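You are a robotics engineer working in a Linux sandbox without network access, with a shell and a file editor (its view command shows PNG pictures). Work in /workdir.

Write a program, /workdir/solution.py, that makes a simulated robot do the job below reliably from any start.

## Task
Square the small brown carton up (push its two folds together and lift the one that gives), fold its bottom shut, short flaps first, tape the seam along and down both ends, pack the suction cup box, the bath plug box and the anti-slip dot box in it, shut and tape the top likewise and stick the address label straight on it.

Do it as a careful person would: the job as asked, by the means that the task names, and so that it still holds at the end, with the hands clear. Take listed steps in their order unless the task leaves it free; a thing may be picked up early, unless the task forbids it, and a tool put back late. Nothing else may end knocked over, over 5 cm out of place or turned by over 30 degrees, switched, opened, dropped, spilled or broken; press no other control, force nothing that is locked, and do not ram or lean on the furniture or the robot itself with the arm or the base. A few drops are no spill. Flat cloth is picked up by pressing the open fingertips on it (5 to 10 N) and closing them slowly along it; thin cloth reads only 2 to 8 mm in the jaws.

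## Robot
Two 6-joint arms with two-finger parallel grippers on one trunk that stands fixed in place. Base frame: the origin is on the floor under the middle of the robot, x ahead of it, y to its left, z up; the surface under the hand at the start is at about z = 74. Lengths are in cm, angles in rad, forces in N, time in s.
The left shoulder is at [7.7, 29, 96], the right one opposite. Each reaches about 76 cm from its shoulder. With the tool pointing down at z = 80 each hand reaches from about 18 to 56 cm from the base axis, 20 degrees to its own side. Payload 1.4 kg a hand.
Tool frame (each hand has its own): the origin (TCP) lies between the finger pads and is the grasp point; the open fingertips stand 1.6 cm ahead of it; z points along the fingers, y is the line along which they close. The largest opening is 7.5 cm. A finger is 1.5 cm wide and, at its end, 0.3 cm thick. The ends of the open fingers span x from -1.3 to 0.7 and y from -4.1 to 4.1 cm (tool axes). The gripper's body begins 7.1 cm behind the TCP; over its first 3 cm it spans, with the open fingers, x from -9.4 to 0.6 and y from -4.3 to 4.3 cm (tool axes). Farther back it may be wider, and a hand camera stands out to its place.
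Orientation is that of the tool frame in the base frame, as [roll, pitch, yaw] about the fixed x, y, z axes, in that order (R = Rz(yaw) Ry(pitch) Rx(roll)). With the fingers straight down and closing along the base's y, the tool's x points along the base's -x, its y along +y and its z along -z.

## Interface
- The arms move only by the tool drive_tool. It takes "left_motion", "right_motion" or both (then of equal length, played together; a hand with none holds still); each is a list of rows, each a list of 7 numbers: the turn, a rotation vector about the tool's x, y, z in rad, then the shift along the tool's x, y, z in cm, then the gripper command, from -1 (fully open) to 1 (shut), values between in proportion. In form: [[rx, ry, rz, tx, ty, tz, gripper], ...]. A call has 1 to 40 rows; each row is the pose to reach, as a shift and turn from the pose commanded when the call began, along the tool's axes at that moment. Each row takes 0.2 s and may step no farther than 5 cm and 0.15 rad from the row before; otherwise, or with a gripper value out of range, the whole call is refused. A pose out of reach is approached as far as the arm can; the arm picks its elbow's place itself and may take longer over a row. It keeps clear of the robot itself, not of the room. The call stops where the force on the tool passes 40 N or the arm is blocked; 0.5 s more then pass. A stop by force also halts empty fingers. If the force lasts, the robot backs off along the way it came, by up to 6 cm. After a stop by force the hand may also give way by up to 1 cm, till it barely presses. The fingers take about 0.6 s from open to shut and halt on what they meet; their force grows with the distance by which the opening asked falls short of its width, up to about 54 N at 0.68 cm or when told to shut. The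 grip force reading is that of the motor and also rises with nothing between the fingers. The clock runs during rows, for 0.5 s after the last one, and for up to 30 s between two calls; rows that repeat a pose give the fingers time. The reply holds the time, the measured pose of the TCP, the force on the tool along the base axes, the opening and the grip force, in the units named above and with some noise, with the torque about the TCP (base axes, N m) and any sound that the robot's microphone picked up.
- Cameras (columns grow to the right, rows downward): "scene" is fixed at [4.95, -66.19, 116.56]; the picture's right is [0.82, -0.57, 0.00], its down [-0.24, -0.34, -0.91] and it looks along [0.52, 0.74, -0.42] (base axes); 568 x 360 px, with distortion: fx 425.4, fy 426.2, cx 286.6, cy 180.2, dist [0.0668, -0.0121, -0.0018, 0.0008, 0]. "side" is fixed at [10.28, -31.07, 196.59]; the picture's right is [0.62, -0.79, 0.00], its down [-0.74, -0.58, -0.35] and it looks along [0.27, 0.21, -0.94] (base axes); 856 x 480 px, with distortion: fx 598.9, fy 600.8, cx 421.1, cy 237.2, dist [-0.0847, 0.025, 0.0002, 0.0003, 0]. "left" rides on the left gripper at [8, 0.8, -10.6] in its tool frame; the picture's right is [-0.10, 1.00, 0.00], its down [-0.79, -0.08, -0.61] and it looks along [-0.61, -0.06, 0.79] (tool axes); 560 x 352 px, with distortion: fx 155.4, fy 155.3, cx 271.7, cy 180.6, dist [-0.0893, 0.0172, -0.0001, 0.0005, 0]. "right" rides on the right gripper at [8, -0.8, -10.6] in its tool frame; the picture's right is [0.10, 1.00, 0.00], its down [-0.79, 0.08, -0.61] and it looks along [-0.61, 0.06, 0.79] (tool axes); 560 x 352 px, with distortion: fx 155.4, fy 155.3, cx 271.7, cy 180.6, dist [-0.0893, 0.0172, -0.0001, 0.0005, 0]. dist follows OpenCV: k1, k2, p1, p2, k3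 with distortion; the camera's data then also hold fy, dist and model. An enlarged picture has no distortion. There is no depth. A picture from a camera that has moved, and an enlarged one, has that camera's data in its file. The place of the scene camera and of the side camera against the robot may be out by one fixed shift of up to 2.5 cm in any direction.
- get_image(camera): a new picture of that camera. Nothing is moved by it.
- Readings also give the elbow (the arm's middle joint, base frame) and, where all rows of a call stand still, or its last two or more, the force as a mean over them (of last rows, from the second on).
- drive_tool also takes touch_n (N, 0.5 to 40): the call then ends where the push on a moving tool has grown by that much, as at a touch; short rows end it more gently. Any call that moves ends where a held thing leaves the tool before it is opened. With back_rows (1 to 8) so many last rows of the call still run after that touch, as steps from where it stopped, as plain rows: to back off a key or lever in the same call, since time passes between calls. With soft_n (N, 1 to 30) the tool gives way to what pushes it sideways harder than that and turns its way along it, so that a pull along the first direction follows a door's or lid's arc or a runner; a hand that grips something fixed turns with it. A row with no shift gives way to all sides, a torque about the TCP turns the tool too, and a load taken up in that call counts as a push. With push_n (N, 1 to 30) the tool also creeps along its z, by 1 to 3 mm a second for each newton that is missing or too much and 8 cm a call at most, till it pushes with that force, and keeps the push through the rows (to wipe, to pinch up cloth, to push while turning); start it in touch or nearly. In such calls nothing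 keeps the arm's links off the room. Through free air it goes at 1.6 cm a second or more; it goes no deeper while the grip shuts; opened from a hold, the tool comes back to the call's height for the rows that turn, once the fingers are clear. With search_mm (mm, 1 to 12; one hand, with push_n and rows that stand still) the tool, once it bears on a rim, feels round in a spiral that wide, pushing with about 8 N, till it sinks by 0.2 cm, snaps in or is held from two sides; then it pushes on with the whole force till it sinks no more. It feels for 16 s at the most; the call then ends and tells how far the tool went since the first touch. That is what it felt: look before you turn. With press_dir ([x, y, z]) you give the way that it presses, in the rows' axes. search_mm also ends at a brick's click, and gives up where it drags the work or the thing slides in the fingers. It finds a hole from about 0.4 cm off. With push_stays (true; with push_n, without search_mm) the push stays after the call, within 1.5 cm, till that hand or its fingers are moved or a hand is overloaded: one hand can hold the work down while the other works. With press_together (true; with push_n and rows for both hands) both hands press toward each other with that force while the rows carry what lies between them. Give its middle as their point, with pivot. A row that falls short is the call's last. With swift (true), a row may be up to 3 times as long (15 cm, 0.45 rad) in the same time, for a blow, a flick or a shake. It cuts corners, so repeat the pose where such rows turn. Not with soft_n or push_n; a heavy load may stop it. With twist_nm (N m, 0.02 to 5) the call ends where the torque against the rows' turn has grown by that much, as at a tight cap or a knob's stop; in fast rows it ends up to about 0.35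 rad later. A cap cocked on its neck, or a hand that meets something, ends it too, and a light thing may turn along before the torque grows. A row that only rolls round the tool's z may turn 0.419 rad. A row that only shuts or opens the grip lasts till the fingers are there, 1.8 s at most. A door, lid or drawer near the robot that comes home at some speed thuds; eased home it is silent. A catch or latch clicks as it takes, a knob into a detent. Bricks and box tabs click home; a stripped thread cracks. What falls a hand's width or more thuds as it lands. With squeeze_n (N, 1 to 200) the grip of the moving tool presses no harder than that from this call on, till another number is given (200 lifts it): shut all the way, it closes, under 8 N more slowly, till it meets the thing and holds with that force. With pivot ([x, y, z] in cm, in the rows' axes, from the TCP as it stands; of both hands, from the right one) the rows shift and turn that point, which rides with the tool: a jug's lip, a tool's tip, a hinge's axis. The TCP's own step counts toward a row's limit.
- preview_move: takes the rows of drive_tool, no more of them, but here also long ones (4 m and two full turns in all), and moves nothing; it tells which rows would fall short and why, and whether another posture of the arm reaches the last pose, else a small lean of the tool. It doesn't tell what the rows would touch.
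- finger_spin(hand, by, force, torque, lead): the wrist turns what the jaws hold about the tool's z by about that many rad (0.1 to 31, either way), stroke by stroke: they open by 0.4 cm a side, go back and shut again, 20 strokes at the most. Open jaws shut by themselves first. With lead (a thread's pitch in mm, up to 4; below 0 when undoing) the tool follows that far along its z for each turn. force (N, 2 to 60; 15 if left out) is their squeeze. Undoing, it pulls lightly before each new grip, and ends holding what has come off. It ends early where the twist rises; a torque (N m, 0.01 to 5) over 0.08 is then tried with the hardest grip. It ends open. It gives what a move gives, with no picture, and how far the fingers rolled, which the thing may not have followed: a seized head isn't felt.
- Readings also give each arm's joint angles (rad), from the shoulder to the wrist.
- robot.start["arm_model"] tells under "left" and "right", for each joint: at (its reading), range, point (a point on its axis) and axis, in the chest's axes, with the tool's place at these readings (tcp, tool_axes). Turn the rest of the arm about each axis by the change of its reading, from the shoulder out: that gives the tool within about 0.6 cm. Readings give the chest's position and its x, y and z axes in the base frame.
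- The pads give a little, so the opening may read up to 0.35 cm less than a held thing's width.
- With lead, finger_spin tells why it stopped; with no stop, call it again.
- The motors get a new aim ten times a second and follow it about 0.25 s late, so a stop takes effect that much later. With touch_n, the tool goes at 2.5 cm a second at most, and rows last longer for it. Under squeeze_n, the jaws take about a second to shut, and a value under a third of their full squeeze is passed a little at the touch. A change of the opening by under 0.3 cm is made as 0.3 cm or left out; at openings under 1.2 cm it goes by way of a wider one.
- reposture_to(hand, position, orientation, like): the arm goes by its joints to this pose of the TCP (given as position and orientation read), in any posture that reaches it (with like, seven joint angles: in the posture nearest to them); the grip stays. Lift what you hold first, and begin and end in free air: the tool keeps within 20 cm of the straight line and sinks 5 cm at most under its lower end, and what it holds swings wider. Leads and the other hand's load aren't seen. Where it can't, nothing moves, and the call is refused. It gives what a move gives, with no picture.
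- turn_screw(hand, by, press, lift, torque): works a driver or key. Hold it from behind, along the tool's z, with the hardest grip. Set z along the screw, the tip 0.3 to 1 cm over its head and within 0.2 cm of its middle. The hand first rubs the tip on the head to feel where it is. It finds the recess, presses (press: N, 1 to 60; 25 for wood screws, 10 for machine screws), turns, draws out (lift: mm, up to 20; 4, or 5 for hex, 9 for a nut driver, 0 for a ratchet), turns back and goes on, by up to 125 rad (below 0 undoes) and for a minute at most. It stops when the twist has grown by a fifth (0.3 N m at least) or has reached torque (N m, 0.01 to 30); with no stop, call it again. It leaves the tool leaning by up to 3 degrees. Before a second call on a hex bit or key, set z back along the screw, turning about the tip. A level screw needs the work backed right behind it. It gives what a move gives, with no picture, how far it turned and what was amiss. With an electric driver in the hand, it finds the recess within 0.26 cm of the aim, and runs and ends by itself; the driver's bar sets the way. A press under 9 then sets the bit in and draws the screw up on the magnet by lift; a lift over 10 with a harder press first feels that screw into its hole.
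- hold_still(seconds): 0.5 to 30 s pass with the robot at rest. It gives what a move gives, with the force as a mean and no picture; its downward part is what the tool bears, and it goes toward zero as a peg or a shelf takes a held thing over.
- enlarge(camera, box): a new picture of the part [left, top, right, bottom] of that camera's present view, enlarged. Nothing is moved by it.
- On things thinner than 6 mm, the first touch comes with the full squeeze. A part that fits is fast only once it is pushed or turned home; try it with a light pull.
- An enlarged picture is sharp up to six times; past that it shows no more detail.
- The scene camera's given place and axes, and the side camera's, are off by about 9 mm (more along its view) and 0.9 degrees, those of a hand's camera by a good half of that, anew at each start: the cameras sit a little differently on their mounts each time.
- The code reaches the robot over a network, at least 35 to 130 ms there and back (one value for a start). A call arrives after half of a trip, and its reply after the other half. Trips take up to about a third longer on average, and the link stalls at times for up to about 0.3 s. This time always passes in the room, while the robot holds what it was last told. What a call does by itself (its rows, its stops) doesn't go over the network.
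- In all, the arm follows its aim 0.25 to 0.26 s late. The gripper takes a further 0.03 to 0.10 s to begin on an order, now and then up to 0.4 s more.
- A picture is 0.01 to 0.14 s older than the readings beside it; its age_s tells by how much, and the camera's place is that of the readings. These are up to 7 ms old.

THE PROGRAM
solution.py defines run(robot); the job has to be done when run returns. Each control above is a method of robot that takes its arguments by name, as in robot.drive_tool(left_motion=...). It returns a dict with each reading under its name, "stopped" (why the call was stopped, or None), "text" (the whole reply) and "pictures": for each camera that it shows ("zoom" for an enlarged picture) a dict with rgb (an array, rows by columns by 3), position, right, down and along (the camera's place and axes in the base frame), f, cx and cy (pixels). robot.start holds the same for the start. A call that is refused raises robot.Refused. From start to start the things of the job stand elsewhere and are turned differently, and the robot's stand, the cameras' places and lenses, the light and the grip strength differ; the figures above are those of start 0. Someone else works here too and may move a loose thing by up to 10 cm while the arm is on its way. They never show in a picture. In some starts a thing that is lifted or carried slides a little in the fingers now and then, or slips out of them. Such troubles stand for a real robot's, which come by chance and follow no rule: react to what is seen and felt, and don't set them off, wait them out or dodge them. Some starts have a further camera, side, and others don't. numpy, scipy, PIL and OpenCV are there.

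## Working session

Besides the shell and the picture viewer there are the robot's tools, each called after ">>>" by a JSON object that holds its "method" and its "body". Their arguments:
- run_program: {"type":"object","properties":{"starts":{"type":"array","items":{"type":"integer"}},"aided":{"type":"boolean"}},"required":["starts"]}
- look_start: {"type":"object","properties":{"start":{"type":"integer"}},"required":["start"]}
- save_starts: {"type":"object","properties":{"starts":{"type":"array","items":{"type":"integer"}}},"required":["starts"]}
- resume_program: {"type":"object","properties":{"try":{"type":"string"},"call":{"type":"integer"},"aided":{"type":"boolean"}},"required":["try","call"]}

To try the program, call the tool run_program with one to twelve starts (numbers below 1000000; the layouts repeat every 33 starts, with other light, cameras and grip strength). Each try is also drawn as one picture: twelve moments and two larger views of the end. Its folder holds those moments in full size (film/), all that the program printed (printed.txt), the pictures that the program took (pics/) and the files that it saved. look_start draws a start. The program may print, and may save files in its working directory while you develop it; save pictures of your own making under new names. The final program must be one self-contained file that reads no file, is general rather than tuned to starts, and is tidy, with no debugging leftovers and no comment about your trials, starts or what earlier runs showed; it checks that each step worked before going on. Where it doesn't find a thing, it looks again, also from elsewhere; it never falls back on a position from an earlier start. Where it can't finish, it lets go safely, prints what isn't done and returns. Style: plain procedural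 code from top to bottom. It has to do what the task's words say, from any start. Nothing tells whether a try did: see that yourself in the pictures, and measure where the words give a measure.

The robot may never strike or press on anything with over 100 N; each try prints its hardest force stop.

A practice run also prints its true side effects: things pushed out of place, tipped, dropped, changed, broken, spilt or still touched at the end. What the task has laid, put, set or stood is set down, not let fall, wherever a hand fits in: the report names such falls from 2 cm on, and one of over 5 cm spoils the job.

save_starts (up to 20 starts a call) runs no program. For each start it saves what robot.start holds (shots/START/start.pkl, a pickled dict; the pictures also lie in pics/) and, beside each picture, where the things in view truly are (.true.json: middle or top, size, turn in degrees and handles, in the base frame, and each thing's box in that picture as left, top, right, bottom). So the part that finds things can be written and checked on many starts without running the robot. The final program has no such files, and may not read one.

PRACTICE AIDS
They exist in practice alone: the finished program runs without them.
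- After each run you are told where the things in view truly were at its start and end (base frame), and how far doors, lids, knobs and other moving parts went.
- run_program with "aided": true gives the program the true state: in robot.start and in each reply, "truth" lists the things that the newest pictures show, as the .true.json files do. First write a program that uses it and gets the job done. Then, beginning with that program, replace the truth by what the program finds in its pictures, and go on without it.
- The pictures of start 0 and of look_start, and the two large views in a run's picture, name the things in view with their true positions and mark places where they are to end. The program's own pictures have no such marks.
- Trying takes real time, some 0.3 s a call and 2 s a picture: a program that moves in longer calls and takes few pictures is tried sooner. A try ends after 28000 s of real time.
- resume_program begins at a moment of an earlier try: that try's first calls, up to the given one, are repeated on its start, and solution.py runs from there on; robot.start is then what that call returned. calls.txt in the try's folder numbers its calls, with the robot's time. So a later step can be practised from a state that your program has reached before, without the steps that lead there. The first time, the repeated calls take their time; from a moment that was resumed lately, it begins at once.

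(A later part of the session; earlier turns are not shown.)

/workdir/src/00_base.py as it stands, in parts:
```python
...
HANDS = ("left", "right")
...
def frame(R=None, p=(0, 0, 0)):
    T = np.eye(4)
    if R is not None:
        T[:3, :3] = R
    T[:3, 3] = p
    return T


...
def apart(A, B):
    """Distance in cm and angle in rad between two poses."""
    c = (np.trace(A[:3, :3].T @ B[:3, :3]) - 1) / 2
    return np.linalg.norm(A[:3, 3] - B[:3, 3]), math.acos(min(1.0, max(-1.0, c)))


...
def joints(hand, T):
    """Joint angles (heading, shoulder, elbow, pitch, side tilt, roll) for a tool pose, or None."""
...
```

```bash
cd /workdir && cat src/40_fold.py src/50_turn.py dev.py exp/f3.py
```

```text
# ---------------------------------------------------------------- folding the flaps

PUSH_RADIUS = 5.6  # a fingertip bears on a flap this far from its hinge


def on_flap(C, theta, side, end, angle, along=0.0, off=0.3):
    """A point on a flap's outer face and the way to push it shut."""
    hinge, axis, out, normal, _ = flap(side, end, theta, angle)
    radius = np.interp(angle, (60, 90, 130), (PUSH_RADIUS, 4.8, 5.9))
    return at(C, hinge + out * radius + normal * off + axis * along), -C[:3, :3] @ normal


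def sides_for(C, theta, sides):
    """Which hand takes which of two opposite flaps."""
    return dict(zip(HANDS, sorted(sides, key=lambda side: -at(C, wall(side, theta)[0]) @ vec(0.2, 1, 0))))


def push_flaps(robot, pose, angles, force):
    """Fold two flaps toward each other; `pose` gives a hand's pose, its touching point and the way to push at an angle."""
    for angle in angles:
        for _ in range(3):
            wanted = {hand: pose(hand, angle) for hand in HANDS}
            share = min(1.0, angle / 25)
            move_both(robot, *[[bearing(hand, T, way * force * share, point)] for hand, (T, point, way) in wanted.items()], cm=1.2)
            lag = np.mean([(at(T, point) - at(S["pose"][hand], point)) @ way for hand, (T, point, way) in wanted.items()])
            force = float(np.clip(force + 2.0 * lag, 2.0, 16.0))
            log("      fold", angle, lag, force); carton_state(robot) if angle % 30 == 0 else None
            if lag < 0.9:
                break
    return lag


def short_flap_pose(C, theta, side, end, hold, angle, off=0.3):
    """The open hand folds a short flap with its inner finger; the outer one ends outside the wall."""
    along, sign, splay, lean_high, lean_low = hold
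    point, way = on_flap(C, theta, side, end, angle, along, off)
    _, axis, normal, _, _ = wall(side, theta)
    axis, normal = C[:3, :3] @ axis, C[:3, :3] @ normal
    lean = np.interp(angle, (45, 120), (lean_high, lean_low))
    z = -UP * cos(lean) - sign * axis * sin(lean) - normal * sin(splay)
    T = tool(point, z, cross(normal, z) * np.sign(cross(normal, z) @ axis) * sign)
    finger = vec(0, -3.9 * np.sign(T[:3, 1] @ normal), 1.6)
    return tip_at(point, T[:3, :3], finger), finger, way


def plan_short_flaps(C, theta, end, flaps):
    """The hold of each hand with the most room to spare, and that room."""
    who, far, best = sides_for(C, theta, ("left", "right")), room("carton"), (-9.0, None)
    angles = (0, 45, 90, 130)
    near = [packed(carton_blocks(C, theta, {**flaps, ("left", end): a, ("right", end): a})) for a in angles]
    for along in (-3.5, 3.5):
        found = {}
        for hand, side in who.items():
            options = []
            for sign in (1, -1):
                for splay in (0, 12):
                    def spare(lean, keys):
                        return min(margin(hand, short_flap_pose(C, theta, side, end, (along, sign, splay, lean, lean), angles[k], 2.5 if k == 0 else 0.8)[0],
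                                          far, near[k], 7.5, FINGERS) for k in keys)
                    high = max((min(spare(lean, (0, 1)), 1.5) - abs(lean) / 100, lean) for lean in range(-40, 41, 10))
                    low = max((min(spare(lean, (2, 3)), 1.5) - abs(lean) / 100, lean) for lean in range(-20, 21, 5))
                    options.append((min(high[0], low[0]) - splay / 100, (along, sign, splay, high[1], low[1])))
            found[hand] = max(options)
        worth = min(worth for worth, _ in found.values())
        if worth > best[0]:
            best = worth, {hand: hold for hand, (_, hold) in found.items()}
    return best


def fold_short_flaps(robot, C, theta, end, flaps):
    """Fold both short flaps in and squeeze each against its wall, so that they stay down."""
    who = sides_for(C, theta, ("left", "right"))
    worth, holds = plan_short_flaps(C, theta, end, flaps)
    log("! short", worth, holds)
    if worth < -0.5:
        raise Failed("the short flaps are out of reach")

    def pose(hand, angle, off=0.3):
        return short_flap_pose(C, theta, who[hand], end, holds[hand], angle, off)

    for hand in HANDS:
        travel(robot, hand, pose(hand, 0, 2.5)[0], OPEN)
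    push_flaps(robot, pose, (15, 30, 45, 60, 75, 90, 110, 130), 6.0)
    snap(robot, "plunged", size=28)
    pressed = {hand: bearing(hand, pose(hand, 130)[0], -UP * 3) for hand in HANDS}
    drive(robot, {hand: line(S["aim"][hand], pressed[hand], least=8) for hand in HANDS}, dict.fromkeys(HANDS, gap_command(1.2)))
    state(robot, "pinched"); carton_state(robot); snap(robot, "pinched", size=28)
    drive(robot, {hand: [pose(hand, 130)[0]] * 3 for hand in HANDS}, dict.fromkeys(HANDS, OPEN))
    move_both(robot, *[[pose(hand, angle)[0] for angle in (110, 90, 70, 50)] for hand in HANDS], cm=1.5)


def plan_long_flaps(C, theta, end, flaps):
    """An orientation for each shut hand with the most room to spare, and that room."""
    who, far, angles = sides_for(C, theta, ("front", "back")), room("carton"), (0, 45, 90)
    near = [packed(carton_blocks(C, theta, {**flaps, ("front", end): a, ("back", end): a})) for a in angles]
    found = {}
    for hand, side in who.items():
        points = [on_flap(C, theta, side, end, a, 0, 2.5 if a == 0 else 0.5)[0] for a in angles]
        touch = on_flap(C, theta, side, end, 0, 0, 0.7)[0]
        options = []
        for R in leanings(45):
            spare = 2.0
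            for point, blocks in zip(points + [touch], near + near[:1]):
                spare = min(spare, margin(hand, tip_at(point, R), far, blocks, 0, 4) + 0.5) if spare > 0.5 else -1
            if spare > 0.5:
                options.append((spare, R, balls(hand, tip_at(points[1], R))[TIPS:]))
        found[hand] = sorted(options, key=lambda option: -option[0])[:80]
    pairs = [(min(a[0], b[0], between(a[2], b[2]) / 2) + 0.1 * (a[0] + b[0]), dict(left=a[1], right=b[1])) for a in found["left"] for b in found["right"]]
    return max(pairs, key=lambda pair: pair[0], default=(-9.0, None))


def fold_long_flaps(robot, C, theta, end, flaps):
    """Crease both long flaps shut; they spring half open again."""
    who = sides_for(C, theta, ("front", "back"))
    worth, R = plan_long_flaps(C, theta, end, flaps)
    log("! long", worth, [(r[:, 2], r[:, 0]) for r in R.values()])
    if worth < 0:
        raise Failed("the long flaps are out of reach")

    def pose(hand, angle, off=0.3):
        point, way = on_flap(C, theta, who[hand], end, angle, 0, off)
        return tip_at(point, R[hand]), TIP, way

    for hand in HANDS:
        travel(robot, hand, pose(hand, 0, 2.5)[0], SHUT)
    push_flaps(robot, pose, (12, 24, 36, 48, 60, 75, 90, 100), 9.0)
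    state(robot, "shut"); carton_state(robot); snap(robot, "shut", size=28)
    move_both(robot, *[[pose(hand, angle, off)[0] for angle, off in ((80, 0.3), (60, 0.3), (45, 0.5), (35, 1.5))] for hand in HANDS], cm=1.5)
# ---------------------------------------------------------------- standing the carton up

REACH = HIGH / 2 + FLAP  # from the carton's middle to the edge of a straight flap


def yaw_of(v):
    return math.degrees(math.atan2(v[1], v[0]))


def tilted(place, yaw, tilt, low=REACH):
    """Frame of a carton that is raised from lying (0) to standing (90) about its long axis, with its lowest edge at `place`'s height.

    Its z points to the end that gets to stand on the table, `low` from the middle."""
    R = turn(UP, yaw) @ turn((0, 1, 0), tilt) @ np.column_stack([-UP, (0, 1, 0), (1, 0, 0)])
    return frame(R, place + UP * (low * sin(tilt) + (WIDE / 2 + CARD) * cos(tilt)))


def flap_grip(C, grip, bend=0.0, back=0.0, under=0.0):
    """Tool pose that pinches the upper long flap at the near end of a lying carton, bent outward by `bend`."""
    along, slant, sign = grip
    inward, normal = vec(sin(bend), 0, cos(bend)), vec(cos(bend), 0, -sin(bend))
    z = inward * cos(slant) + vec(0, sin(slant), 0)
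    hinge = vec(-(WIDE + CARD) / 2, along, -HIGH / 2)
    return C @ tool(hinge - inward * 5.8 - z * back + normal * under, z, cross(sign * normal, z))


def raising(C, place, yaw, low, t):
    """Where the carton is at the share t of its way from lying at C to standing at a place."""
    tilt = 87 * min(t / 0.9, 1)
    start = vec(C[0, 3], C[1, 3], place[2])
    first = yaw_of(C[:3, 2])
    hover = np.interp(t, (0, 0.2, 0.9, 1), (0, 1.5, 1.5, -0.2))
    return tilted(start + (place - start) * min(1, t * 1.4) + UP * hover, first + (yaw - first) * np.interp(t, (0, 0.3, 0.9), (0, 0.1, 1)), tilt, low)


def plan_raising(C, theta, low, goals):
    """Hand, grip, bend and goal with the most room to spare; goals are (place, yaw, worth)."""
    far, best = room("carton"), (0.0, None)
    far_flaps = {} if low == REACH else {(side, "top"): 90 for side in SIDES}

    def spare(hand, C, T, bend, gap):
        near = packed(carton_blocks(C, theta, far_flaps, ("back", "bottom")))
        return margin(hand, T, far, near, gap, 0)

    for hand in HANDS:
        for grip in [(along, slant, sign) for along in (0, -3.5, 3.5) for slant in (0, -15, 15, -30, 30) for sign in (1, -1)]:
            for bend in (15, 25, 35, 45):
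                worth = min(2.0, spare(hand, C, flap_grip(C, grip, bend, 0, 1), bend, 6.0), spare(hand, C, flap_grip(C, grip, bend, 4, 1), bend, 6.0) + 0.5)
                if worth > 0.6:
                    break
            for place, yaw, liking in goals:
                bonus = liking - bend / 40 - abs(grip[1]) / 100
                least = worth
                for t in (1, 0.9, 0.7, 0.45, 0.25):
                    if least < 0.3 or least + bonus + 5 <= best[0]:
                        break
                    B = raising(C, place, yaw, low, t)
                    least = min(least, spare(hand, B, flap_grip(B, grip), 0, 0.4))
                if least >= 0.3 and least + bonus + 5 > best[0]:
                    best = least + bonus + 5, (hand, grip, bend, place, yaw)
    if best[1] is None:
        raise Failed("no way to stand the carton up is in reach")
    return best[1]


def raise_carton(robot, C, theta, low, goals):
    """Stand a lying carton up by the upper flap of its near end."""
    hand, grip, bend, place, yaw = plan_raising(C, theta, low, goals)
    travel(robot, hand, flap_grip(C, grip, bend, 4, 1), gap_command(6))
    move(robot, hand, flap_grip(C, grip, bend, 0, 1))
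    drive(robot, {hand: line(S["aim"][hand], flap_grip(C, grip, bend), least=5)}, {hand: SHUT})
    way = [flap_grip(raising(C, place, yaw, low, t), grip, bend * max(0, 1 - 4 * t)) for t in np.linspace(0.05, 1, 20)]
    move(robot, hand, *[bearing(hand, T, UP) for T in way], cm=2, rad=0.1)
    set_grip(robot, hand, gap_command(2.0))
    B = tilted(place, yaw, 90, low)
    move(robot, hand, shifted(S["aim"][hand], (flap_grip(B, grip) - way[-1])[:3, 3] * vec(1, 1, 0)), grip=gap_command(6.0))
    S["room"]["carton"] = carton_blocks(B, theta)
    withdraw(robot, hand)
    return hand, grip, bend, place, yaw

# ======== DEV HARNESS ========
import pickle, os, time, sys, traceback
np.set_printoptions(precision=2, suppress=True, linewidth=200)
_LOG = []
_REC = []
def log(*a):
    _LOG.append(" ".join(("%.2f" % x) if isinstance(x, float) else str(x) for x in a))
class Dev:
    def __init__(self, robot, n=0):
        self.r = robot; self.n = n; self.start = robot.start; self.Refused = robot.Refused
        self.truth = {t["name"].replace("small brown carton ", ""): t for t in robot.start.get("truth", [])}
        self.t = robot.start.get("time", 0)
    def __getattr__(self, name):
        f = getattr(self.r, name)
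        def call(**kw):
            self.n += 1
            r = f(**kw)
            if "truth" in r:
                self.truth = {t["name"].replace("small brown carton ", ""): t for t in r["truth"]}
            self.t = r.get("time", self.t)
            _REC.append((self.n, name, {k: v for k, v in kw.items() if "motion" not in k}, {k: v for k, v in r.items() if k != "pictures"}, {h: S["aim"][h].copy() for h in S.get("aim", {})}))
            extra = [l for l in r["text"].split("\n") if l.split(":")[0] not in ("time", "chest position", "chest axes") and not l.startswith(("left_", "right_")) and "joints allow" not in l]
            if name not in ("enlarge", "get_image", "preview_move") and extra:
                log("   #%d" % self.n, name, " | ".join(extra)[:260])
            return r
        return call
def state(robot, tag="", hands=HANDS):
    out = "#%d t%.0f %s" % (robot.n, robot.t, tag)
    for h in hands:
        P, A = S["pose"][h], S["aim"][h]
        out += " %s p%s e%s a%.1f F%s g%.1f" % (h[0].upper(), P[:3, 3].round(1), (P[:3, 3] - A[:3, 3]).round(1), math.degrees(apart(P, A)[1]), S["force"][h].round(0).astype(int), S["gap"][h])
    log(out)
def angles(robot):
    T = robot.truth
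    g = lambda k: "%4.0f" % T[k]["now"] if k in T else "   ?"
    ins = T.get("inside", {})
    log("     wall", g("left wall"), g("right wall"), "| bot LRFB", *[g(s + " bottom flap") for s in ("left", "right", "front", "back")], "| top", *[g(s + " top flap") for s in ("left", "right", "front", "back")], "| in", ins.get("top"), ins.get("yaw"))
def dev_project(cam, P):
    d = np.atleast_2d(P) - cam["position"]
    z = d @ cam["along"]
    return np.c_[cam["f"] * (d @ cam["right"]) / z + cam["cx"], cam["f"] * (d @ cam["down"]) / z + cam["cy"]], z
def snap(robot, tag, centre=None, size=22, cams=("scene",)):
    for c in cams:
        if c in HANDS:
            pic = robot.get_image(camera=c)["pictures"][c]
        else:
            cam = S["dev_cams"].get(c)
            if cam is None: continue
            uv, z = dev_project(cam, centre if centre is not None else S["dev_centre"])
            r = cam["f"] * size / z[0]
            H, W = cam["shape"][:2]
            box = [max(0, uv[0, 0] - r), max(0, uv[0, 1] - r * .62), min(W, uv[0, 0] + r), min(H, uv[0, 1] + r * .62)]
            try:
                pic = robot.enlarge(camera=c, box=[int(b) for b in box])["pictures"]["zoom"]
            except robot.Refused as e:
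                log("snap refused", e); continue
        cv2.imwrite("s%03d_%s_%s.jpg" % (robot.n, tag, c), pic["rgb"][:, :, ::-1], [cv2.IMWRITE_JPEG_QUALITY, 92])
def checkpoint(robot, tag):
    pickle.dump((robot.n, S), open("ck_%s.pkl" % tag, "wb"))
    log("== checkpoint", tag, "call", robot.n)
def run(robot):
    t0 = time.time()
    if RESUME:
        n, old = pickle.loads(RESUME)
        S.clear(); S.update(old)
        robot = Dev(robot, n)
        if not robot.truth:
            robot.preview_move(left_motion=[[0, 0, 0, 0, 0, 0, S["grip"]["left"]]])
    else:
        begin(robot)
        S["dev_cams"] = {c: dict({k: v for k, v in p.items() if k != "rgb"}, shape=p["rgb"].shape) for c, p in robot.start["pictures"].items()}
        robot = Dev(robot)
    try:
        experiment(robot)
    except Exception:
        log(traceback.format_exc()[-900:])
    log("real time %.0f s, calls %d, sim %.0f s" % (time.time() - t0, robot.n, robot.t))
    open("log.txt", "w").write("\n".join(_LOG) + "\n")
    pickle.dump(_REC, open("rec.pkl", "wb"))
def true_flat(robot):
    ins = robot.truth["inside"]
    R = turn(UP, ins["yaw"] + 90)
    p = vec(*ins["top"][:2], 74) + R[:, 0] * 4.5
    return frame(R, p)
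def hzoom(robot, tag, hand, centre, size):
    pic = robot.get_image(camera=hand)["pictures"][hand]
    cam = {k: np.array(v) for k, v in pic.items() if k != "rgb"}
    uv, z = dev_project(cam, centre)
    r = cam["f"] * size / z[0]
    H, W = pic["rgb"].shape[:2]
    box = [max(0, uv[0, 0] - r), max(0, uv[0, 1] - r * .62), min(W, uv[0, 0] + r), min(H, uv[0, 1] + r * .62)]
    pic = robot.enlarge(camera=hand, box=[int(b) for b in box])["pictures"]["zoom"]
    cv2.imwrite("s%03d_%s_%s.jpg" % (robot.n, tag, hand), pic["rgb"][:, :, ::-1], [cv2.IMWRITE_JPEG_QUALITY, 92])
def tr(robot, *names):
    for k, t in robot.truth.items():
        if any(n in k for n in names): log("     ", {a: b for a, b in t.items() if a != "box"})
def true_carton(robot):
    T = robot.truth
    th = T["left wall"]["now"] if "left wall" in T else T["right wall"]["now"] if "right wall" in T else 180 - T["back wall"]["now"] if "back wall" in T else S.get("dev_theta", 90)
    S["dev_theta"] = th
    a, b, flaps = [], [], {}
    for s in SIDES:
        if s + " wall" in T: a.append(wall(s, th)[0]); b.append(T[s + " wall"]["centre"])
        for e in ENDS:
            t = T.get("%s %s flap" % (s, e))
            if t:
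                flaps[s, e] = t["now"]; h, _, d, _, _ = flap(s, e, th, t["now"])
                a += [h, h + d * 3.8]; b += [t["pivot"], t["centre"]]
    a, b = np.array(a), np.array(b)
    if len(a) < 4: log("true_carton: too few parts"); return None, th, flaps
    R = Rotation.align_vectors(b - b.mean(0), a - a.mean(0))[0].as_matrix()
    return frame(R, b.mean(0) - R @ a.mean(0)), th, flaps
def carton_state(robot, tag=""):
    C, th, fl = true_carton(robot)
    g = lambda e: " ".join("%3.0f" % fl[s, e] if (s, e) in fl else "  ?" for s in ("left", "right", "front", "back"))
    log("     %s wall %.0f | bot LRFB %s | top %s" % (tag, th, g("bottom"), g("top")), *(() if C is None else ("| c", C[:3, 3].round(1), "y", C[:3, 1].round(2), "z", C[:3, 2].round(2))))
    return C, th, fl
def jmove(robot, hand, *poses, **kw):
    path, A = [], S["aim"][hand]
    for T in poses:
        if slack(hand, T) < 0: log("SLACK", hand, slack(hand, T), joints(hand, T))
        path += joint_path(hand, A, T); A = T
    return drive(robot, {hand: path}, **kw)
def both(robot, L, R, cm=2.5, rad=0.11, **kw):
    pl, pr = [S["aim"]["left"]], [S["aim"]["right"]]
    for A, B in zip(L, R):
        n = max(len(line(pl[-1], A, cm, rad)), len(line(pr[-1], B, cm, rad)))
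        pl += line(pl[-1], A, cm, rad, n); pr += line(pr[-1], B, cm, rad, n)
    return drive(robot, {"left": pl[1:], "right": pr[1:]}, **kw)
def lying(robot):
    C, th, _ = true_carton(robot)
    return frame(turn(UP, math.degrees(math.atan2(C[1, 2], C[0, 2]))), at(C, wall("front", th)[0]) * vec(1, 1, 0) + UP * 74), th
def room0():
    S["room"] = {"table": block(frame(None, (50, 0, 64)), (200, 200, 20)),
        "suction": block(frame(turn(UP, -61), (30.2, 14.2, 75.8)), (10, 5.2, 3.6)), "plug": block(frame(turn(UP, 116), (47.3, 17.1, 75.5)), (7.5, 5.5, 3)),
        "dots": block(frame(turn(UP, 164), (32.8, 26.1, 75.3)), (13, 4.5, 2.6)), "feeder": block(frame(turn(UP, -78), (64.1, 15, 77.7)), (12, 11.8, 7.5)),
        "gun": block(frame(turn(UP, 12), (56.2, -48, 76.9)), (30.7, 12.5, 5.8)),
        "leaflet": block(frame(turn(UP, 3) @ turn((0, 1, 0), 27), (66.5, -14, 87)), (1, 42, 30))}
    S["room"] = {k: [v] for k, v in S["room"].items()}; S.setdefault("load", {})
def see_carton(robot, tag=""):
    C, th, fl = carton_state(robot, tag)
    if C is None: C = S["C"]
    S["flaps"] = {**S.get("flaps", {}), **fl}; S["C"] = C
    S["room"]["carton"] = carton_blocks(C, th, S["flaps"])
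    return C, th, S["flaps"]
def experiment(robot):
    C, th, fl = see_carton(robot)
    S["dev_centre"] = vec(40, -14, 90)
    fold_short_flaps(robot, C, th, "bottom", fl)
    C, th, fl = see_carton(robot); snap(robot, "rest", size=28); checkpoint(robot, "short")
    fold_long_flaps(robot, C, th, "bottom", fl)
    see_carton(robot); snap(robot, "rest", size=28); checkpoint(robot, "long")
```

```bash
cd /workdir && cat b.py dry.py m.py r.py a.py; cat exp/_gun.py exp/g2.py exp/s1.py exp/s5.py exp/f2.py
```

```text
#!/usr/bin/env python3
# usage: b.py exp/NAME.py [RUNNO:CHECKPOINT]  -> builds solution.py for a dev run
import sys,glob,pickle
src="".join(open(f).read()+"\n\n" for f in sorted(glob.glob('/workdir/src/*.py')) if not f.endswith('99_main.py'))
res='RESUME = None\n'; info=dict(start=0,dir=None)
if len(sys.argv)>2:
    r,c=sys.argv[2].split(':'); d=glob.glob(f'/workdir/runs/{int(r):03d}_*')[0]
    b=open(f'{d}/ck_{c}.pkl','rb').read(); res=f'RESUME = {b!r}\n'
    info=dict(start=int(d.split('start')[-1]),dir=d,call=pickle.loads(b)[0])
    print('resume try',d.split('/')[-1],'call',pickle.loads(b)[0])
code=src+open('/workdir/dev.py').read()+res+open(sys.argv[1]).read()
compile(code,'solution.py','exec')
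open('/workdir/solution.py','w').write(code)
pickle.dump(info,open('/workdir/v/last_build.pkl','wb'))
#!/usr/bin/env python3
# kinematic dry run of the built solution.py: reports reach problems and crashes
import sys,os,pickle,glob,numpy as np
from scipy.spatial.transform import Rotation as Ro
ns={}; exec(compile(open('/workdir/solution.py').read(),'solution.py','exec'),ns)
info=pickle.load(open('/workdir/v/last_build.pkl','rb'))
start=pickle.load(open('/workdir/shots/%d/start.pkl'%info['start'],'rb'))
from dump import truth
T=list(truth(info['start']).values())
if info['dir']:
    for r in pickle.load(open(info['dir']+'/rec.pkl','rb')):
        if r[0]<=info['call'] and 'truth' in r[3]: T=r[3]['truth']
start['truth']=T
class R:
    class Refused(Exception): pass
    start=start; n=0; t=0
    def rep(s,P=None):
        S=ns['S']; o=dict(text='',stopped=None,pictures={},time=s.t,truth=T)
        for h in ('left','right'):
            A=(P or {}).get(h,S['aim'][h]); o[h+'_position']=A[:3,3]; o[h+'_orientation']=Ro.from_matrix(A[:3,:3]).as_euler('xyz'); o[h+'_ft_force']=[0,0,0]; o[h+'_finger_gap']=max(2.2,(1-S['grip'][h])*3.75); o[h+'_wrist_torque']=[0,0,0]
        return o
    def drive_tool(s,**k):
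        s.n+=1; S=ns['S']; P={}
        for h in ('left','right'):
            rows=k.get(h+'_motion')
            if rows is None: continue
            last=np.eye(4); worst=(9,)
            for i,r in enumerate(rows):
                D=ns['frame'](Ro.from_rotvec(r[:3]).as_matrix(),r[3:6]); d,a=ns['apart'](last,D); last=D
                if d>5 or a>.15: print('drive',s.n,h,'STEP',i,d,a)
                P[h]=S['aim'][h]@D; sl=ns['slack'](h,P[h])
                if sl<worst[0]: worst=(sl,i,ns['joints'](h,P[h]),P[h][:3,3])
            if worst[0]<0.05: print('drive',s.n,h,'slack %.2f row %d'%worst[:2],worst[2],worst[3])
        s.t+=len(rows or k.get('left_motion'))*.2+.5
        return s.rep(P)
    def hold_still(s,**k): return s.rep()
    def preview_move(s,**k): return s.rep()
    def get_image(s,camera): return dict(text='',pictures={camera:start['pictures'][camera]})
    def enlarge(s,camera,box): return dict(text='',pictures={'zoom':start['pictures'][camera]})
os.makedirs('/tmp/dry',exist_ok=True); os.chdir('/tmp/dry'); ns['run'](R())
L=open('log.txt').read()
print(L[L.index('Traceback'):] if 'Traceback' in L else L[L.index('  File'):] if '  File' in L else "\n".join(l for l in L.split('\n') if l.startswith(('SLACK','real','!'))))
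#!/usr/bin/env python3
# usage: m.py [RUNNO|-] [glob] [cols] [width] -> prints log, montage of snaps in v/m.jpg
import sys,glob,cv2,numpy as np,os
a=sys.argv[1:]+[None]*4
runs=sorted(glob.glob('/workdir/runs/*'),key=lambda d:int(os.path.basename(d).split('_')[0]))
d=runs[-1] if a[0] in (None,'-') else glob.glob(f'/workdir/runs/{int(a[0]):03d}_*')[0]
pats=(a[1] or '*').split(',')
fs=sorted({f for p in pats for f in glob.glob(f'{d}/s[0-9]*{p}*.jpg')}); cols=int(a[2] or 3); w=int(a[3] or 520); h=w*5//8
print(d,len(fs),'pictures')
if a[1] is None and os.path.exists(d+'/log.txt'): print(open(d+'/log.txt').read())
ims=[]
for f in fs:
    im=cv2.resize(cv2.imread(f),(w,h),interpolation=cv2.INTER_AREA); cv2.putText(im,os.path.basename(f)[1:-4],(4,14),0,.5,(0,255,255),1); ims.append(im)
if ims:
    while len(ims)%cols: ims.append(np.zeros_like(ims[0]))
    cv2.imwrite('/workdir/v/m.jpg',np.vstack([np.hstack(ims[i:i+cols]) for i in range(0,len(ims),cols)]),[cv2.IMWRITE_JPEG_QUALITY,90])
#!/usr/bin/env python3
# usage: r.py RUNNO first last [hand] -> readings of calls
import sys,glob,pickle,numpy as np
d=glob.glob(f'/workdir/runs/{int(sys.argv[1]):03d}_*')[0]
for n,name,kw,r,aim in pickle.load(open(d+'/rec.pkl','rb')):
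    if int(sys.argv[2])<=n<=int(sys.argv[3]) and name not in('enlarge','get_image'):
        print(n,name,kw,'t',r.get('time'),r.get('stopped'),*[(h[0],r[h+'_position'],r[h+'_ft_force'],r[h+'_finger_gap'],r[h+'_grip_force']) for h in (sys.argv[4:] or ('left','right')) if h+'_position' in r])
# analysis helper: from a import *; for n,r,C,th,fl,P,aim in calls(32,53,60)
import glob,pickle
for _f in sorted(glob.glob('/workdir/src/*.py')): exec(open(_f).read())
exec(open('/workdir/dev.py').read())
class _R: pass
def calls(run,a,b):
    d=glob.glob(f'/workdir/runs/{run:03d}_*')[0]
    for n,name,kw,r,aim in pickle.load(open(d+'/rec.pkl','rb')):
        if a<=n<=b and 'truth' in r and 'left_position' in r:
            o=_R(); o.truth={t["name"].replace("small brown carton ", ""): t for t in r["truth"]}
            P={h:frame(Rotation.from_euler('xyz',r[h+'_orientation']).as_matrix(),r[h+'_position']) for h in HANDS}
            yield (n,r,*true_carton(o),P,aim)
ROLLER = vec(10.55, -5.86, 0)
def gun_grip(kind, g, x=-8.5, z=-0.5):
    a = math.radians(g)
    return tool((x, -2.8, z), (math.sin(a), 0, -math.cos(a)), (-1 if kind == 1 else 1, 0, 0))
def gunpose(B, s, h, nu):
    a = math.radians(nu); X = vec(math.sin(a), 0, -math.cos(a)); Y = vec(-math.cos(a), 0, -math.sin(a))
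    R = np.column_stack([X, Y, cross(X, Y)])
    return B @ frame(R, vec(s, 0, h) - R @ ROLLER)
COM = vec(-1.5, -1, 0)
def gun_aim(G, force=(0, 0, 0)):
    T = G @ S["held"]
    r = at(G, ROLLER)
    return bearing("right", T, vec(*force) + UP * 4.5, at(inv(T), r), cross(at(G, COM) - r, UP * 4.5) / 100)
def gun_state(robot, tag, B):
    G = inv(B) @ S["pose"]["right"] @ inv(S["held"])
    t = robot.truth.get("blue tape gun", {})
    log("#%d" % robot.n, tag, "roller", at(G, ROLLER), "nu %.0f" % math.degrees(math.atan2(G[0, 0], -G[2, 0])), "axis", G[:3, 2], "F", (B[:3, :3].T @ S["force"]["right"]).round(0), "true low", t.get("foot_top_z"), "in", robot.truth.get("inside", {}).get("top"))
ROLLER = vec(10.55, -5.86, 0)
def gun_grip(kind, g, x=-8.5, z=-0.5):
    a = math.radians(g)
    return tool((x, -2.8, z), (math.sin(a), 0, -math.cos(a)), (-1 if kind == 1 else 1, 0, 0))
def gunpose(B, s, h, nu):
    a = math.radians(nu); X = vec(math.sin(a), 0, -math.cos(a)); Y = vec(-math.cos(a), 0, -math.sin(a))
    R = np.column_stack([X, Y, cross(X, Y)])
    return B @ frame(R, vec(s, 0, h) - R @ ROLLER)
def jmove(robot, hand, *poses, **kw):
    path, A = [], S["aim"][hand]
    for T in poses:
        if slack(hand, T) < 0: log("SLACK", hand, slack(hand, T), joints(hand, T))
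        path += joint_path(hand, A, T); A = T
    return drive(robot, {hand: path}, **kw)
def experiment(robot):
    G = frame(turn(UP, 12), (56.2, -48, 76.9)) @ frame(None, (3.6, 0.75, 0))
    F = true_flat(robot); S["F"] = F
    S["dev_centre"] = at(G, (-5, 0, 3))
    g1 = gun_grip(1, 25)
    jmove(robot, "right", shifted(G @ g1, UP * 8), grips={"right": gap_command(6)})
    move(robot, "right", G @ g1); state(robot, "at", ["right"])
    set_grip(robot, "right", SHUT, 5); state(robot, "shut", ["right"]); tr(robot, "gun")
    snap(robot, "shut", size=16, cams=["scene", "right"])
    move(robot, "right", shifted(G @ g1, UP * 4)); robot.hold_still(seconds=1); state(robot, "lift", ["right"]); tr(robot, "gun")
    G2 = shifted(turned(G, at(G, (-18, -3, 0)), UP, 36), vec(-3, -2, 0))
    move(robot, "right", shifted(G2 @ g1, UP * 4), G2 @ g1); state(robot, "put", ["right"]); tr(robot, "gun")
    set_grip(robot, "right", gap_command(6))
    move(robot, "right", shifted(G2 @ g1, UP * 9))
    t = robot.truth["blue tape gun"]; G2 = frame(turn(UP, t["yaw"]), t["centre"]) @ frame(None, (3.6, 0.75, 0)); S["G"] = G2
    g2 = gun_grip(2, 10, x=-8)
    log("q", joints("right", G2 @ g2))
    jmove(robot, "right", shifted(G2 @ g2, UP * 8))
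    checkpoint(robot, "parked")
    move(robot, "right", G2 @ g2); state(robot, "at", ["right"])
    set_grip(robot, "right", SHUT, 5); state(robot, "shut", ["right"]); tr(robot, "gun")
    S["held"] = inv(G2) @ S["pose"]["right"]
    snap(robot, "shut2", size=16, cams=["scene", "right"])
    move(robot, "right", shifted(G2 @ g2, UP * 10)); robot.hold_still(seconds=1); state(robot, "lift", ["right"]); tr(robot, "gun")
    snap(robot, "lift", size=20)
    B = F @ frame(turn(UP, 90), (0, -8, 0.9)); S["B"] = B
    jmove(robot, "left", F @ tool((0, 9, 10), (0, -.5, -1), (-1, 0, 0), TIP), grips={"left": SHUT})
    jmove(robot, "right", gunpose(B, -12, 8, -20) @ S["held"]); robot.hold_still(seconds=1); state(robot, "ready", ["right"]); tr(robot, "gun")
    S["dev_centre"] = at(B, (-5, 0, 8))
    snap(robot, "ready", size=22, cams=["scene", "left", "right"])
    checkpoint(robot, "ready")
def experiment(robot):
    F = true_flat(robot); S["F"] = F
    S["dev_centre"] = at(F, (0, -8, 6))
    def tp(p, lean, local=TIP):
        return F @ tool(p, (0, sin(lean), -cos(lean)), (-1, 0, 0), local)
    X, u = -1, F[:3, 1]
    both(robot, [tp((X, 13, 8), -35), tp((X, 12.5, -0.8), -35)], [tp((X, -28, 8), 0), tp((X, -27.5, -0.6), 0)], grips={"left": SHUT, "right": SHUT})
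    for f, z in [(3, 0), (10, 1), (16, 2), (21, 2), (25, 2), (29, 2)]:
        L = bearing("left", tp((X, 11.3, 0), -35), -u * f - UP * (3 + f * z / 37)); R = bearing("right", tp((X, -26.3, z), 0), u * f + UP * (f * z / 37 + (2 if z else -2)))
        both(robot, [L], [R], cm=1); state(robot, "push%d" % f)
        if carton_state(robot)[1] > 8: break
    checkpoint(robot, "popped")
    def pair(a, slide, f, lean):
        corner = vec(X, -11 - 15 * cos(a) - slide, 15 * sin(a)); foot = vec(X, 11 - slide, 0)
        d = F[:3, :3] @ unit(corner - foot)
        return bearing("left", tp(foot + vec(0, 0.4, 0), lean), d * f * vec(1, 1, 0) - UP * 3), bearing("right", tp(corner + vec(0, -0.7, -1.2), 0), -d * f * vec(1, 1, 0) - UP * (d[2] * f))
    def stage(keys):
        P = [pair(*k) for k in keys]
        both(robot, [p[0] for p in P], [p[1] for p in P], cm=0.8); state(robot, "a%d" % keys[-1][0]); return carton_state(robot)
    stage([(15, 0.5, 18, -35), (30, 2, 13, -35)])
    stage([(45, 4.4, 9, -35), (60, 7.5, 7, -38)])
    stage([(75, 11, 5, -42), (90, 14, 4, -45), (100, 14, 4, -48)])
    snap(robot, "a100", size=25)
    checkpoint(robot, "a100")
    stage([(85, 14, 1, -48), (70, 14, 0, -48), (55, 14, -1, -48), (45, 14, -3, -48)])
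    move(robot, "right", shifted(S["aim"]["right"], -u * 2 + UP * 7), grip=gap_command(4))
    C, th, _ = carton_state(robot)
    snap(robot, "rest", size=25)
    checkpoint(robot, "rest")
def experiment(robot):
    F, th = lying(robot)
    S["dev_centre"] = at(F, (0, 0, 8))
    u = F[:3, 1]
    WING = vec(-3.8, 0, -2.1)
    def corner(a):
        return vec(0, -11 - 15 * cos(a) - 0.35, 0.6 + 15 * sin(a))
    def hook(a, push=0, down=0, off=(0, 0, 0)):
        lean = np.interp(a, (50, 80, 100, 150), (20, 0, -12, -12))
        T = F @ tool(corner(a) + off, (0.3, sin(lean), -cos(lean)), (0, -1, 0), WING)
        return bearing("right", T, u * push - UP * down, WING)
    def stop(f, lean=-50):
        return bearing("left", F @ tool((-2, 11.4, 0), (0, sin(lean), -cos(lean)), (-1, 0, 0), TIP), -u * f - UP * 3)
    def rep(tag):
        state(robot, tag, ["right"]); C, a, _ = carton_state(robot)
        G, _ = lying(robot); log("      corner in tool", at(inv(S["pose"]["right"]) @ G, corner(a)))
    jmove(robot, "right", hook(th, off=(0, -3, 5)))
    both(robot, [stop(1)] * 2, [hook(th, off=(0, -3, 0)), hook(th)], cm=1); rep("on")
    def go(angles):
        move(robot, "right", *[hook(a, np.interp(a, (50, 95, 110), (1, 2.5, 1)), np.interp(a, (50, 85, 100, 120, 150), (0, 1, 7, 6, 4))) for a in angles], cm=0.9); rep("a%d" % angles[-1])
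    go(np.arange(60, 86, 5)); go(np.arange(90, 103, 4))
    snap(robot, "a102", size=25)
    move(robot, "left", F @ tool((-2, 20, 5), (0, -.77, -.64), (-1, 0, 0), TIP), F @ tool((-6, 34, 16), (0, -.6, -.7), (-1, 0, 0), TIP)); rep("alone")
    go(np.arange(106, 123, 4)); go(np.arange(126, 147, 4))
    snap(robot, "a146", size=25)
    checkpoint(robot, "a146")
    move(robot, "right", *[hook(a, 0, 0, (0, -np.interp(a, (80, 140), (1.5, 0)), np.interp(a, (80, 140), (1, 0)))) for a in np.arange(140, 74, -5)], cm=0.9); rep("back")
    move(robot, "right", shifted(S["aim"]["right"], UP * 5 - u * 2)); carton_state(robot)
    robot.hold_still(seconds=6); carton_state(robot)
    snap(robot, "rest", size=25)
    checkpoint(robot, "square")
def experiment(robot):
    room0()
    C, th, _ = see_carton(robot)
    S["dev_centre"] = vec(41, -12, 90)
    log("!", raise_carton(robot, C, th, REACH, [(vec(x, y, 74), yaw, -abs(yaw - 25) / 20) for x in (38, 41) for y in (-10, -15) for yaw in (15, 25, 35, 45)]))
    see_carton(robot); checkpoint(robot, "up")
    P = fold_pair(robot, "bottom", ("left", "right"), (0, 45, 90, 135), ((0, 15, 30, 45), (60, 75, 90), (105, 120, 135), (145,)), 5)
    both(robot, *[[P(h, a) for a in (130, 110, 90, 70)] for h in HANDS], cm=1.5)
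    both(robot, *[[shifted(S["aim"][h], UP * 3)] for h in HANDS])
    see_carton(robot); snap(robot, "rest", size=28); checkpoint(robot, "short")
    P = fold_pair(robot, "bottom", ("front", "back"), (0, 45, 90), ((0, 15, 30, 45), (60, 75, 90), (100,)), 7)
    checkpoint(robot, "shut")
    both(robot, *[[P(h, a) for a in (75, 60, 45, 30)] + [P(h, 30, 0, 2)] for h in HANDS], cm=1.5)
    see_carton(robot); snap(robot, "rest", size=28); checkpoint(robot, "long")
```

View /workdir/start0/pics/000_scene.png

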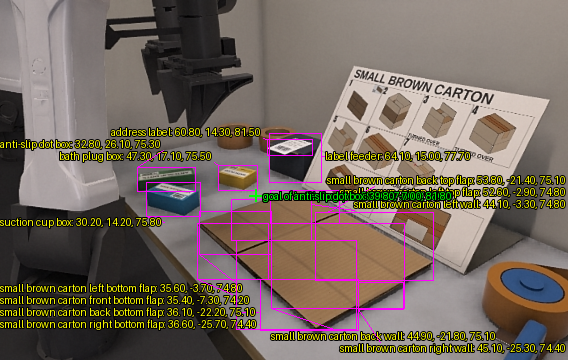

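View /workdir/start0/pics/000_side.png

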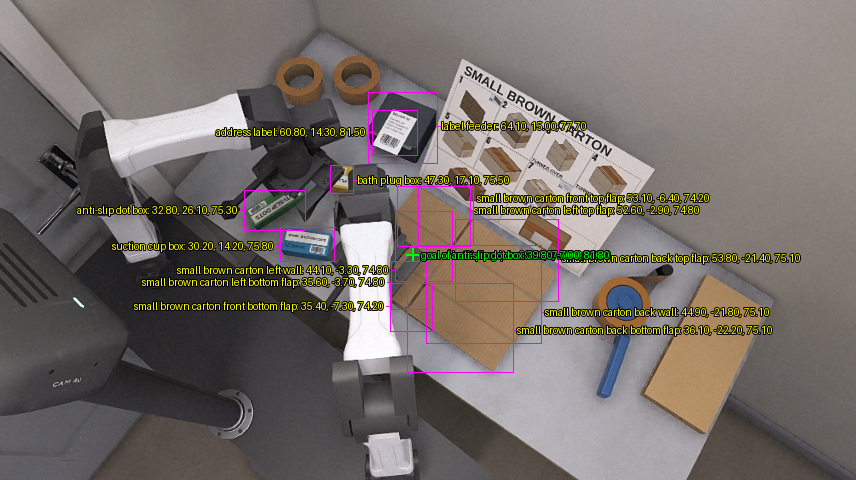

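```bash
cd /workdir && cat > k6.py <<'E'
from a import *
import collections
for run in (31,32,25,17):
    d=glob.glob(f'/workdir/runs/{run:03d}_*')[0]
    last={}
    for n,name,kw,r,aim in pickle.load(open(d+'/rec.pkl','rb')):
        pass
rec=[]
for run in (14,15,16,17,31,32):
    ds=glob.glob(f'/workdir/runs/{run:03d}_*')
    if not ds or not os.path.exists(ds[0]+'/rec.pkl'): continue
    R=[x for x in pickle.load(open(ds[0]+'/rec.pkl','rb'))]
    for i in range(len(R)-1):
        n,name,kw,r,aim=R[i]
        if name!='drive_tool' or not aim: continue
        nxt=R[i+1][4]
        for h in HANDS:
            if apart(aim[h],nxt[h])[0]<0.5: continue
            P=frame(Rotation.from_euler('xyz',r[h+'_orientation']).as_matrix(),r[h+'_position'])
            qa,qp,q0=joints(h,nxt[h]),joints(h,P),joints(h,aim[h])
            if qa is None or qp is None or q0 is None: continue
            if np.linalg.norm(P[:3,3]-nxt[h][:3,3])<1.6:
                print(run,n,h[0],'dq',np.round(np.degrees(qa-q0)).astype(int),'err',np.round(np.degrees(qp-qa),1),'e',(P[:3,3]-nxt[h][:3,3]).round(1),np.round(r[h+'_ft_force']))
E
python3 k6.py | head -50
```

```text
14 30 r dq [-26  -4  34 -34   1 -20] err [-0.1 -0.9  0.3  0.3 -0.6 -0.2] e [-0.1 -0.2  0.4] [0. 0. 1.]
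14 31 r dq [21 -6 -3  0  5 24] err [-0.5 -0.3  0.6  0.6 -0.7 -0.7] e [-0.3 -0.6 -0.2] [-1. -2.  0.]
15 30 r dq [-16 -13  42 -34 -16 -86] err [ 0.2 -0.6 -0.6  0.6  0.4  0.6] e [0.2 0.3 0.5] [-0.  1.  1.]
15 33 l dq [ 12 -35  -7  63  47  25] err [-0.3  0.7  0.8 -0.5 -0.6 -0.5] e [-0.3 -0.3 -0.7] [ 0. -0. -2.]
15 34 r dq [ 5  6 -5 -2 -1  5] err [-0.3 -1.2  0.1  0.8 -1.2 -0.6] e [ 0.2 -0.6  0.9] [-2. -2.  2.]
15 36 r dq [-22 -16  18  -5   3 -22] err [ 0.2  1.  -0.5  0.5 -0.4  0.3] e [-0.1 -0.  -0.4] [ 2.  2. -0.]
16 1 r dq [-48  50 -67   6   2 -55] err [0. 0. 0. 0. 0. 0.] e [0. 0. 0.] [-3.  1. -0.]
16 6 r dq [0 0 1 0 0 0] err [0. 0. 0. 0. 0. 0.] e [0. 0. 0.] [1. 0. 1.]
16 9 r dq [-16   0   5   2  -1 -19] err [0. 0. 0. 0. 0. 0.] e [0. 0. 0.] [-2.  1. -0.]
16 11 r dq [ -4 -10  34 -35   8  -5] err [ 0.2  1.1  0.3  0.7 -1.2  0.2] e [-0.7  0.1 -1.1] [ 4. -2. -0.]
17 1 r dq [-69  32 -14 -37  15 -79] err [ 0.1 -0.6  0.3  0.7 -0.4  0.4] e [-0.3  0.2  0.3] [-4.  3.  0.]
17 2 r dq [  0   7   7 -14   0   0] err [-0.  -0.9 -0.4  0.6 -0.3  0.3] e [ 0.2 -0.2  0.9] [ 0. -1.  2.]
17 8 r dq [ -1  -3  15   2   9 -39] err [-0.1 -1.2 -0.2  1.5 -2.1  0.4] e [-0.4 -0.6  0.8] [-2. -1.  3.]
17 10 r dq [ 0 -9 -7 16  0  0] err [-0.   0.9  0.9 -0.8 -0.7  0.3] e [-0.4 -0.  -1. ] [ 1. -1. -1.]
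17 11 r dq [ -6   2   2   1 -14 173] err [ 0.2 -0.7 -0.2  0.   0.3 -0.2] e [0.3 0.1 0.6] [-2.  2.  0.]
17 12 r dq [  0   8   5 -14   0   0] err [ 0.2 -0.7 -0.7  0.9  0.2 -0.2] e [0.4 0.  0.8] [ 1. -1.  1.]
17 19 l dq [  5  30  -9 -36 -24  -1] err [-0.3 -1.   0.8  0.7  0.9  0.1] e [-0.5  0.2  0.2] [-5.  1. -1.]
31 28 r dq [ 72 -12  63 -72 -82  64] err [-0.3 -0.4 -0.   0.1  0.5  0.5] e [ 0.1 -0.  -0. ] [-1.  1.  1.]
31 29 r dq [-10   9   3 -31   7 -20] err [ 0.2 -0.4 -0.  -0.3 -0.5  0.2] e [-0.   0.1  0.3] [-0. -0.  1.]
31 30 r dq [ 0 -3 -1  3  0 -1] err [ 0.   0.4 -0.1 -2.1 -0.8  1. ] e [0.  0.  0.2] [ 1. -1. -1.]
31 31 r dq [ -9  21 -89 123  35 -20] err [ 0.2 -0.7 -0.8  0.3  0.   0.6] e [0.  0.2 0.9] [1. 1. 1.]
31 33 r dq [ 0  1 -2  1  0  0] err [ 0.2 -0.9  0.9 -0.5  0.1  0.3] e [-0.2 -0.   0.2] [-2. -1. -0.]
31 34 r dq [-3 -6  1 -1 -1 -2] err [0.3 0.5 0.  0.2 0.5 0.2] e [-0.1  0.2 -0.5] [-1. -1.  0.]
31 35 l dq [-41  -2 -20  10  20 115] err [ 0.2  0.6  1.  -0.9 -0.5 -0.5] e [-0.1  0.1 -0.9] [-1.  1. -3.]
31 36 r dq [-36 -12  16 -12  58   2] err [ 0.3 -0.5 -0.7 -0.5 -0.6  0.6] e [ 0.4 -0.   0.7] [-0.  0.  0.]
31 38 l dq [ -3  15 -14  -2   1  -2] err [ 0.5 -1.8  0.4  2.4  0.3 -0.1] e [-0.3  1.2  0.8] [-4.  6.  2.]
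31 40 r dq [-3  3  5 -9 -3 -3] err [ 0.9 -1.  -0.6  0.7  1.9  0.7] e [-0.   1.2  0.9] [-2.  2.  2.]
31 41 r dq [-1  1  0 -1  0 -1] err [ 0.9 -0.9 -0.4  1.1  2.5  0.7] e [-0.4  1.3  0.7] [-3.  3.  3.]
31 43 l dq [ -1  -1 -17  10  -1   1] err [ 0.1  1.   0.8 -0.5  0.3 -0.1] e [ 0.1  0.3 -1.2] [-1.  0. -2.]
31 43 r dq [  4  -6 -10  14   4   3] err [ 0.2  0.6  1.  -0.9  0.6  0.2] e [-0.2  0.3 -0.8] [-0. -0. -1.]
31 44 l dq [ 0  0 -6  7  0  0] err [ 0.1  1.   1.  -0.8  0.4 -0. ] e [ 0.2  0.2 -1.3] [ 0. -0. -1.]
31 44 r dq [ 0 -1 -6  7  0  0] err [ 0.2  0.7  0.8 -0.8  0.4  0.2] e [-0.1  0.2 -0.8] [ 0.  1. -1.]
31 46 l dq [  13   14  -18  -14    3 -109] err [ 0.2 -0.8  0.6 -0.2  0.4  0.5] e [0.1 0.3 0.4] [-6.  4. -2.]
31 47 r dq [-13 -43  42 -18   0 111] err [-0.3  0.3  0.6  0.5  0.5  0.3] e [-0.4  0.  -0.6] [ 0. -1. -1.]
32 35 l dq [-41   2 -27  25  36 -56] err [ 0.2 -0.7  0.8 -0.7 -0.6  0.5] e [-0.1  0.1  0.1] [-1.  2. -3.]
32 36 r dq [-45  -5   6  -4  53  55] err [ 0.2 -0.8  0.2 -0.7 -0.4 -0.6] e [ 0.2 -0.   0.4] [-0.  0.  0.]
32 41 r dq [ 1  3  0 -1 -3  0] err [-0.4 -1.8 -0.9 -0.1  1.1 -0.6] e [0.6 0.1 1.5] [-1. -2.  5.]
32 42 r dq [ 0  3 -2  0 -3  0] err [ 0.1 -1.4 -0.   0.7  2.9  0.4] e [-0.3  0.9  0.9] [-3. -0.  3.]
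32 43 r dq [ 1  4 -2  0 -3  1] err [ 0.  -1.3  0.1  1.5  3.1 -0. ] e [-0.6  0.9  0.9] [-4.  1.  3.]
32 46 l dq [ 0 -1 -1 -3  0 -1] err [0. 0. 0. 0. 0. 0.] e [0. 0. 0.] [-0.  1.  0.]
32 46 r dq [ 1 -1  0  3  2  0] err [0. 0. 0. 0. 0. 0.] e [0. 0. 0.] [1. 0. 2.]
32 48 l dq [ 0  0 -1 -1 -2  0] err [ 0.2  0.4  0.5 -0.1  0.5 -0.2] e [ 0.1  0.4 -0.5] [-0. -0. -0.]
32 48 r dq [ 0  0  0 -1  2  1] err [-0.   0.1  0.2  0.3 -0.1 -0.3] e [-0.3 -0.1 -0.1] [0. 1. 0.]
32 49 l dq [  0  -3 -12  15   0   0] err [ 0.1  0.9  0.8 -0.7  0.4 -0.3] e [ 0.1  0.1 -1.1] [ 0. -0. -1.]
32 49 r dq [ -3 -14   3  -1   6  -3] err [ 0.   1.1 -0.3  0.4 -0.3  0.2] e [-0.  -0.  -0.5] [3. 0. 0.]
32 51 l dq [ 22  29 -40  -4 -35   7] err [ 0.1  0.4 -0.7  0.6 -0.2 -0.1] e [0. 0. 0.] [-6.  3. -2.]
32 52 r dq [  4 -51  46 -12  17 -82] err [-0.4  0.5 -0.8 -0.1 -0.4  0. ] e [ 0.4 -0.3  0.3] [1. 1. 0.]
32 58 r dq [ 0  1  2 -3  0  0] err [-0.3 -0.3  0.1  3.2 -0.5  0.3] e [-1.  -0.6 -0.7] [-2. -2.  0.]
32 59 r dq [ 0  1  3 -3  0  0] err [-0.1 -0.5 -0.3  2.8 -0.7  0.6] e [-0.7 -0.4 -0.3] [-2. -2.  2.]
32 60 r dq [ 0  1  1 -2  0  0] err [-0.2 -0.6  0.2  1.8 -0.5  0.4] e [-0.6 -0.4 -0.2] [-1.  0.  1.]
```

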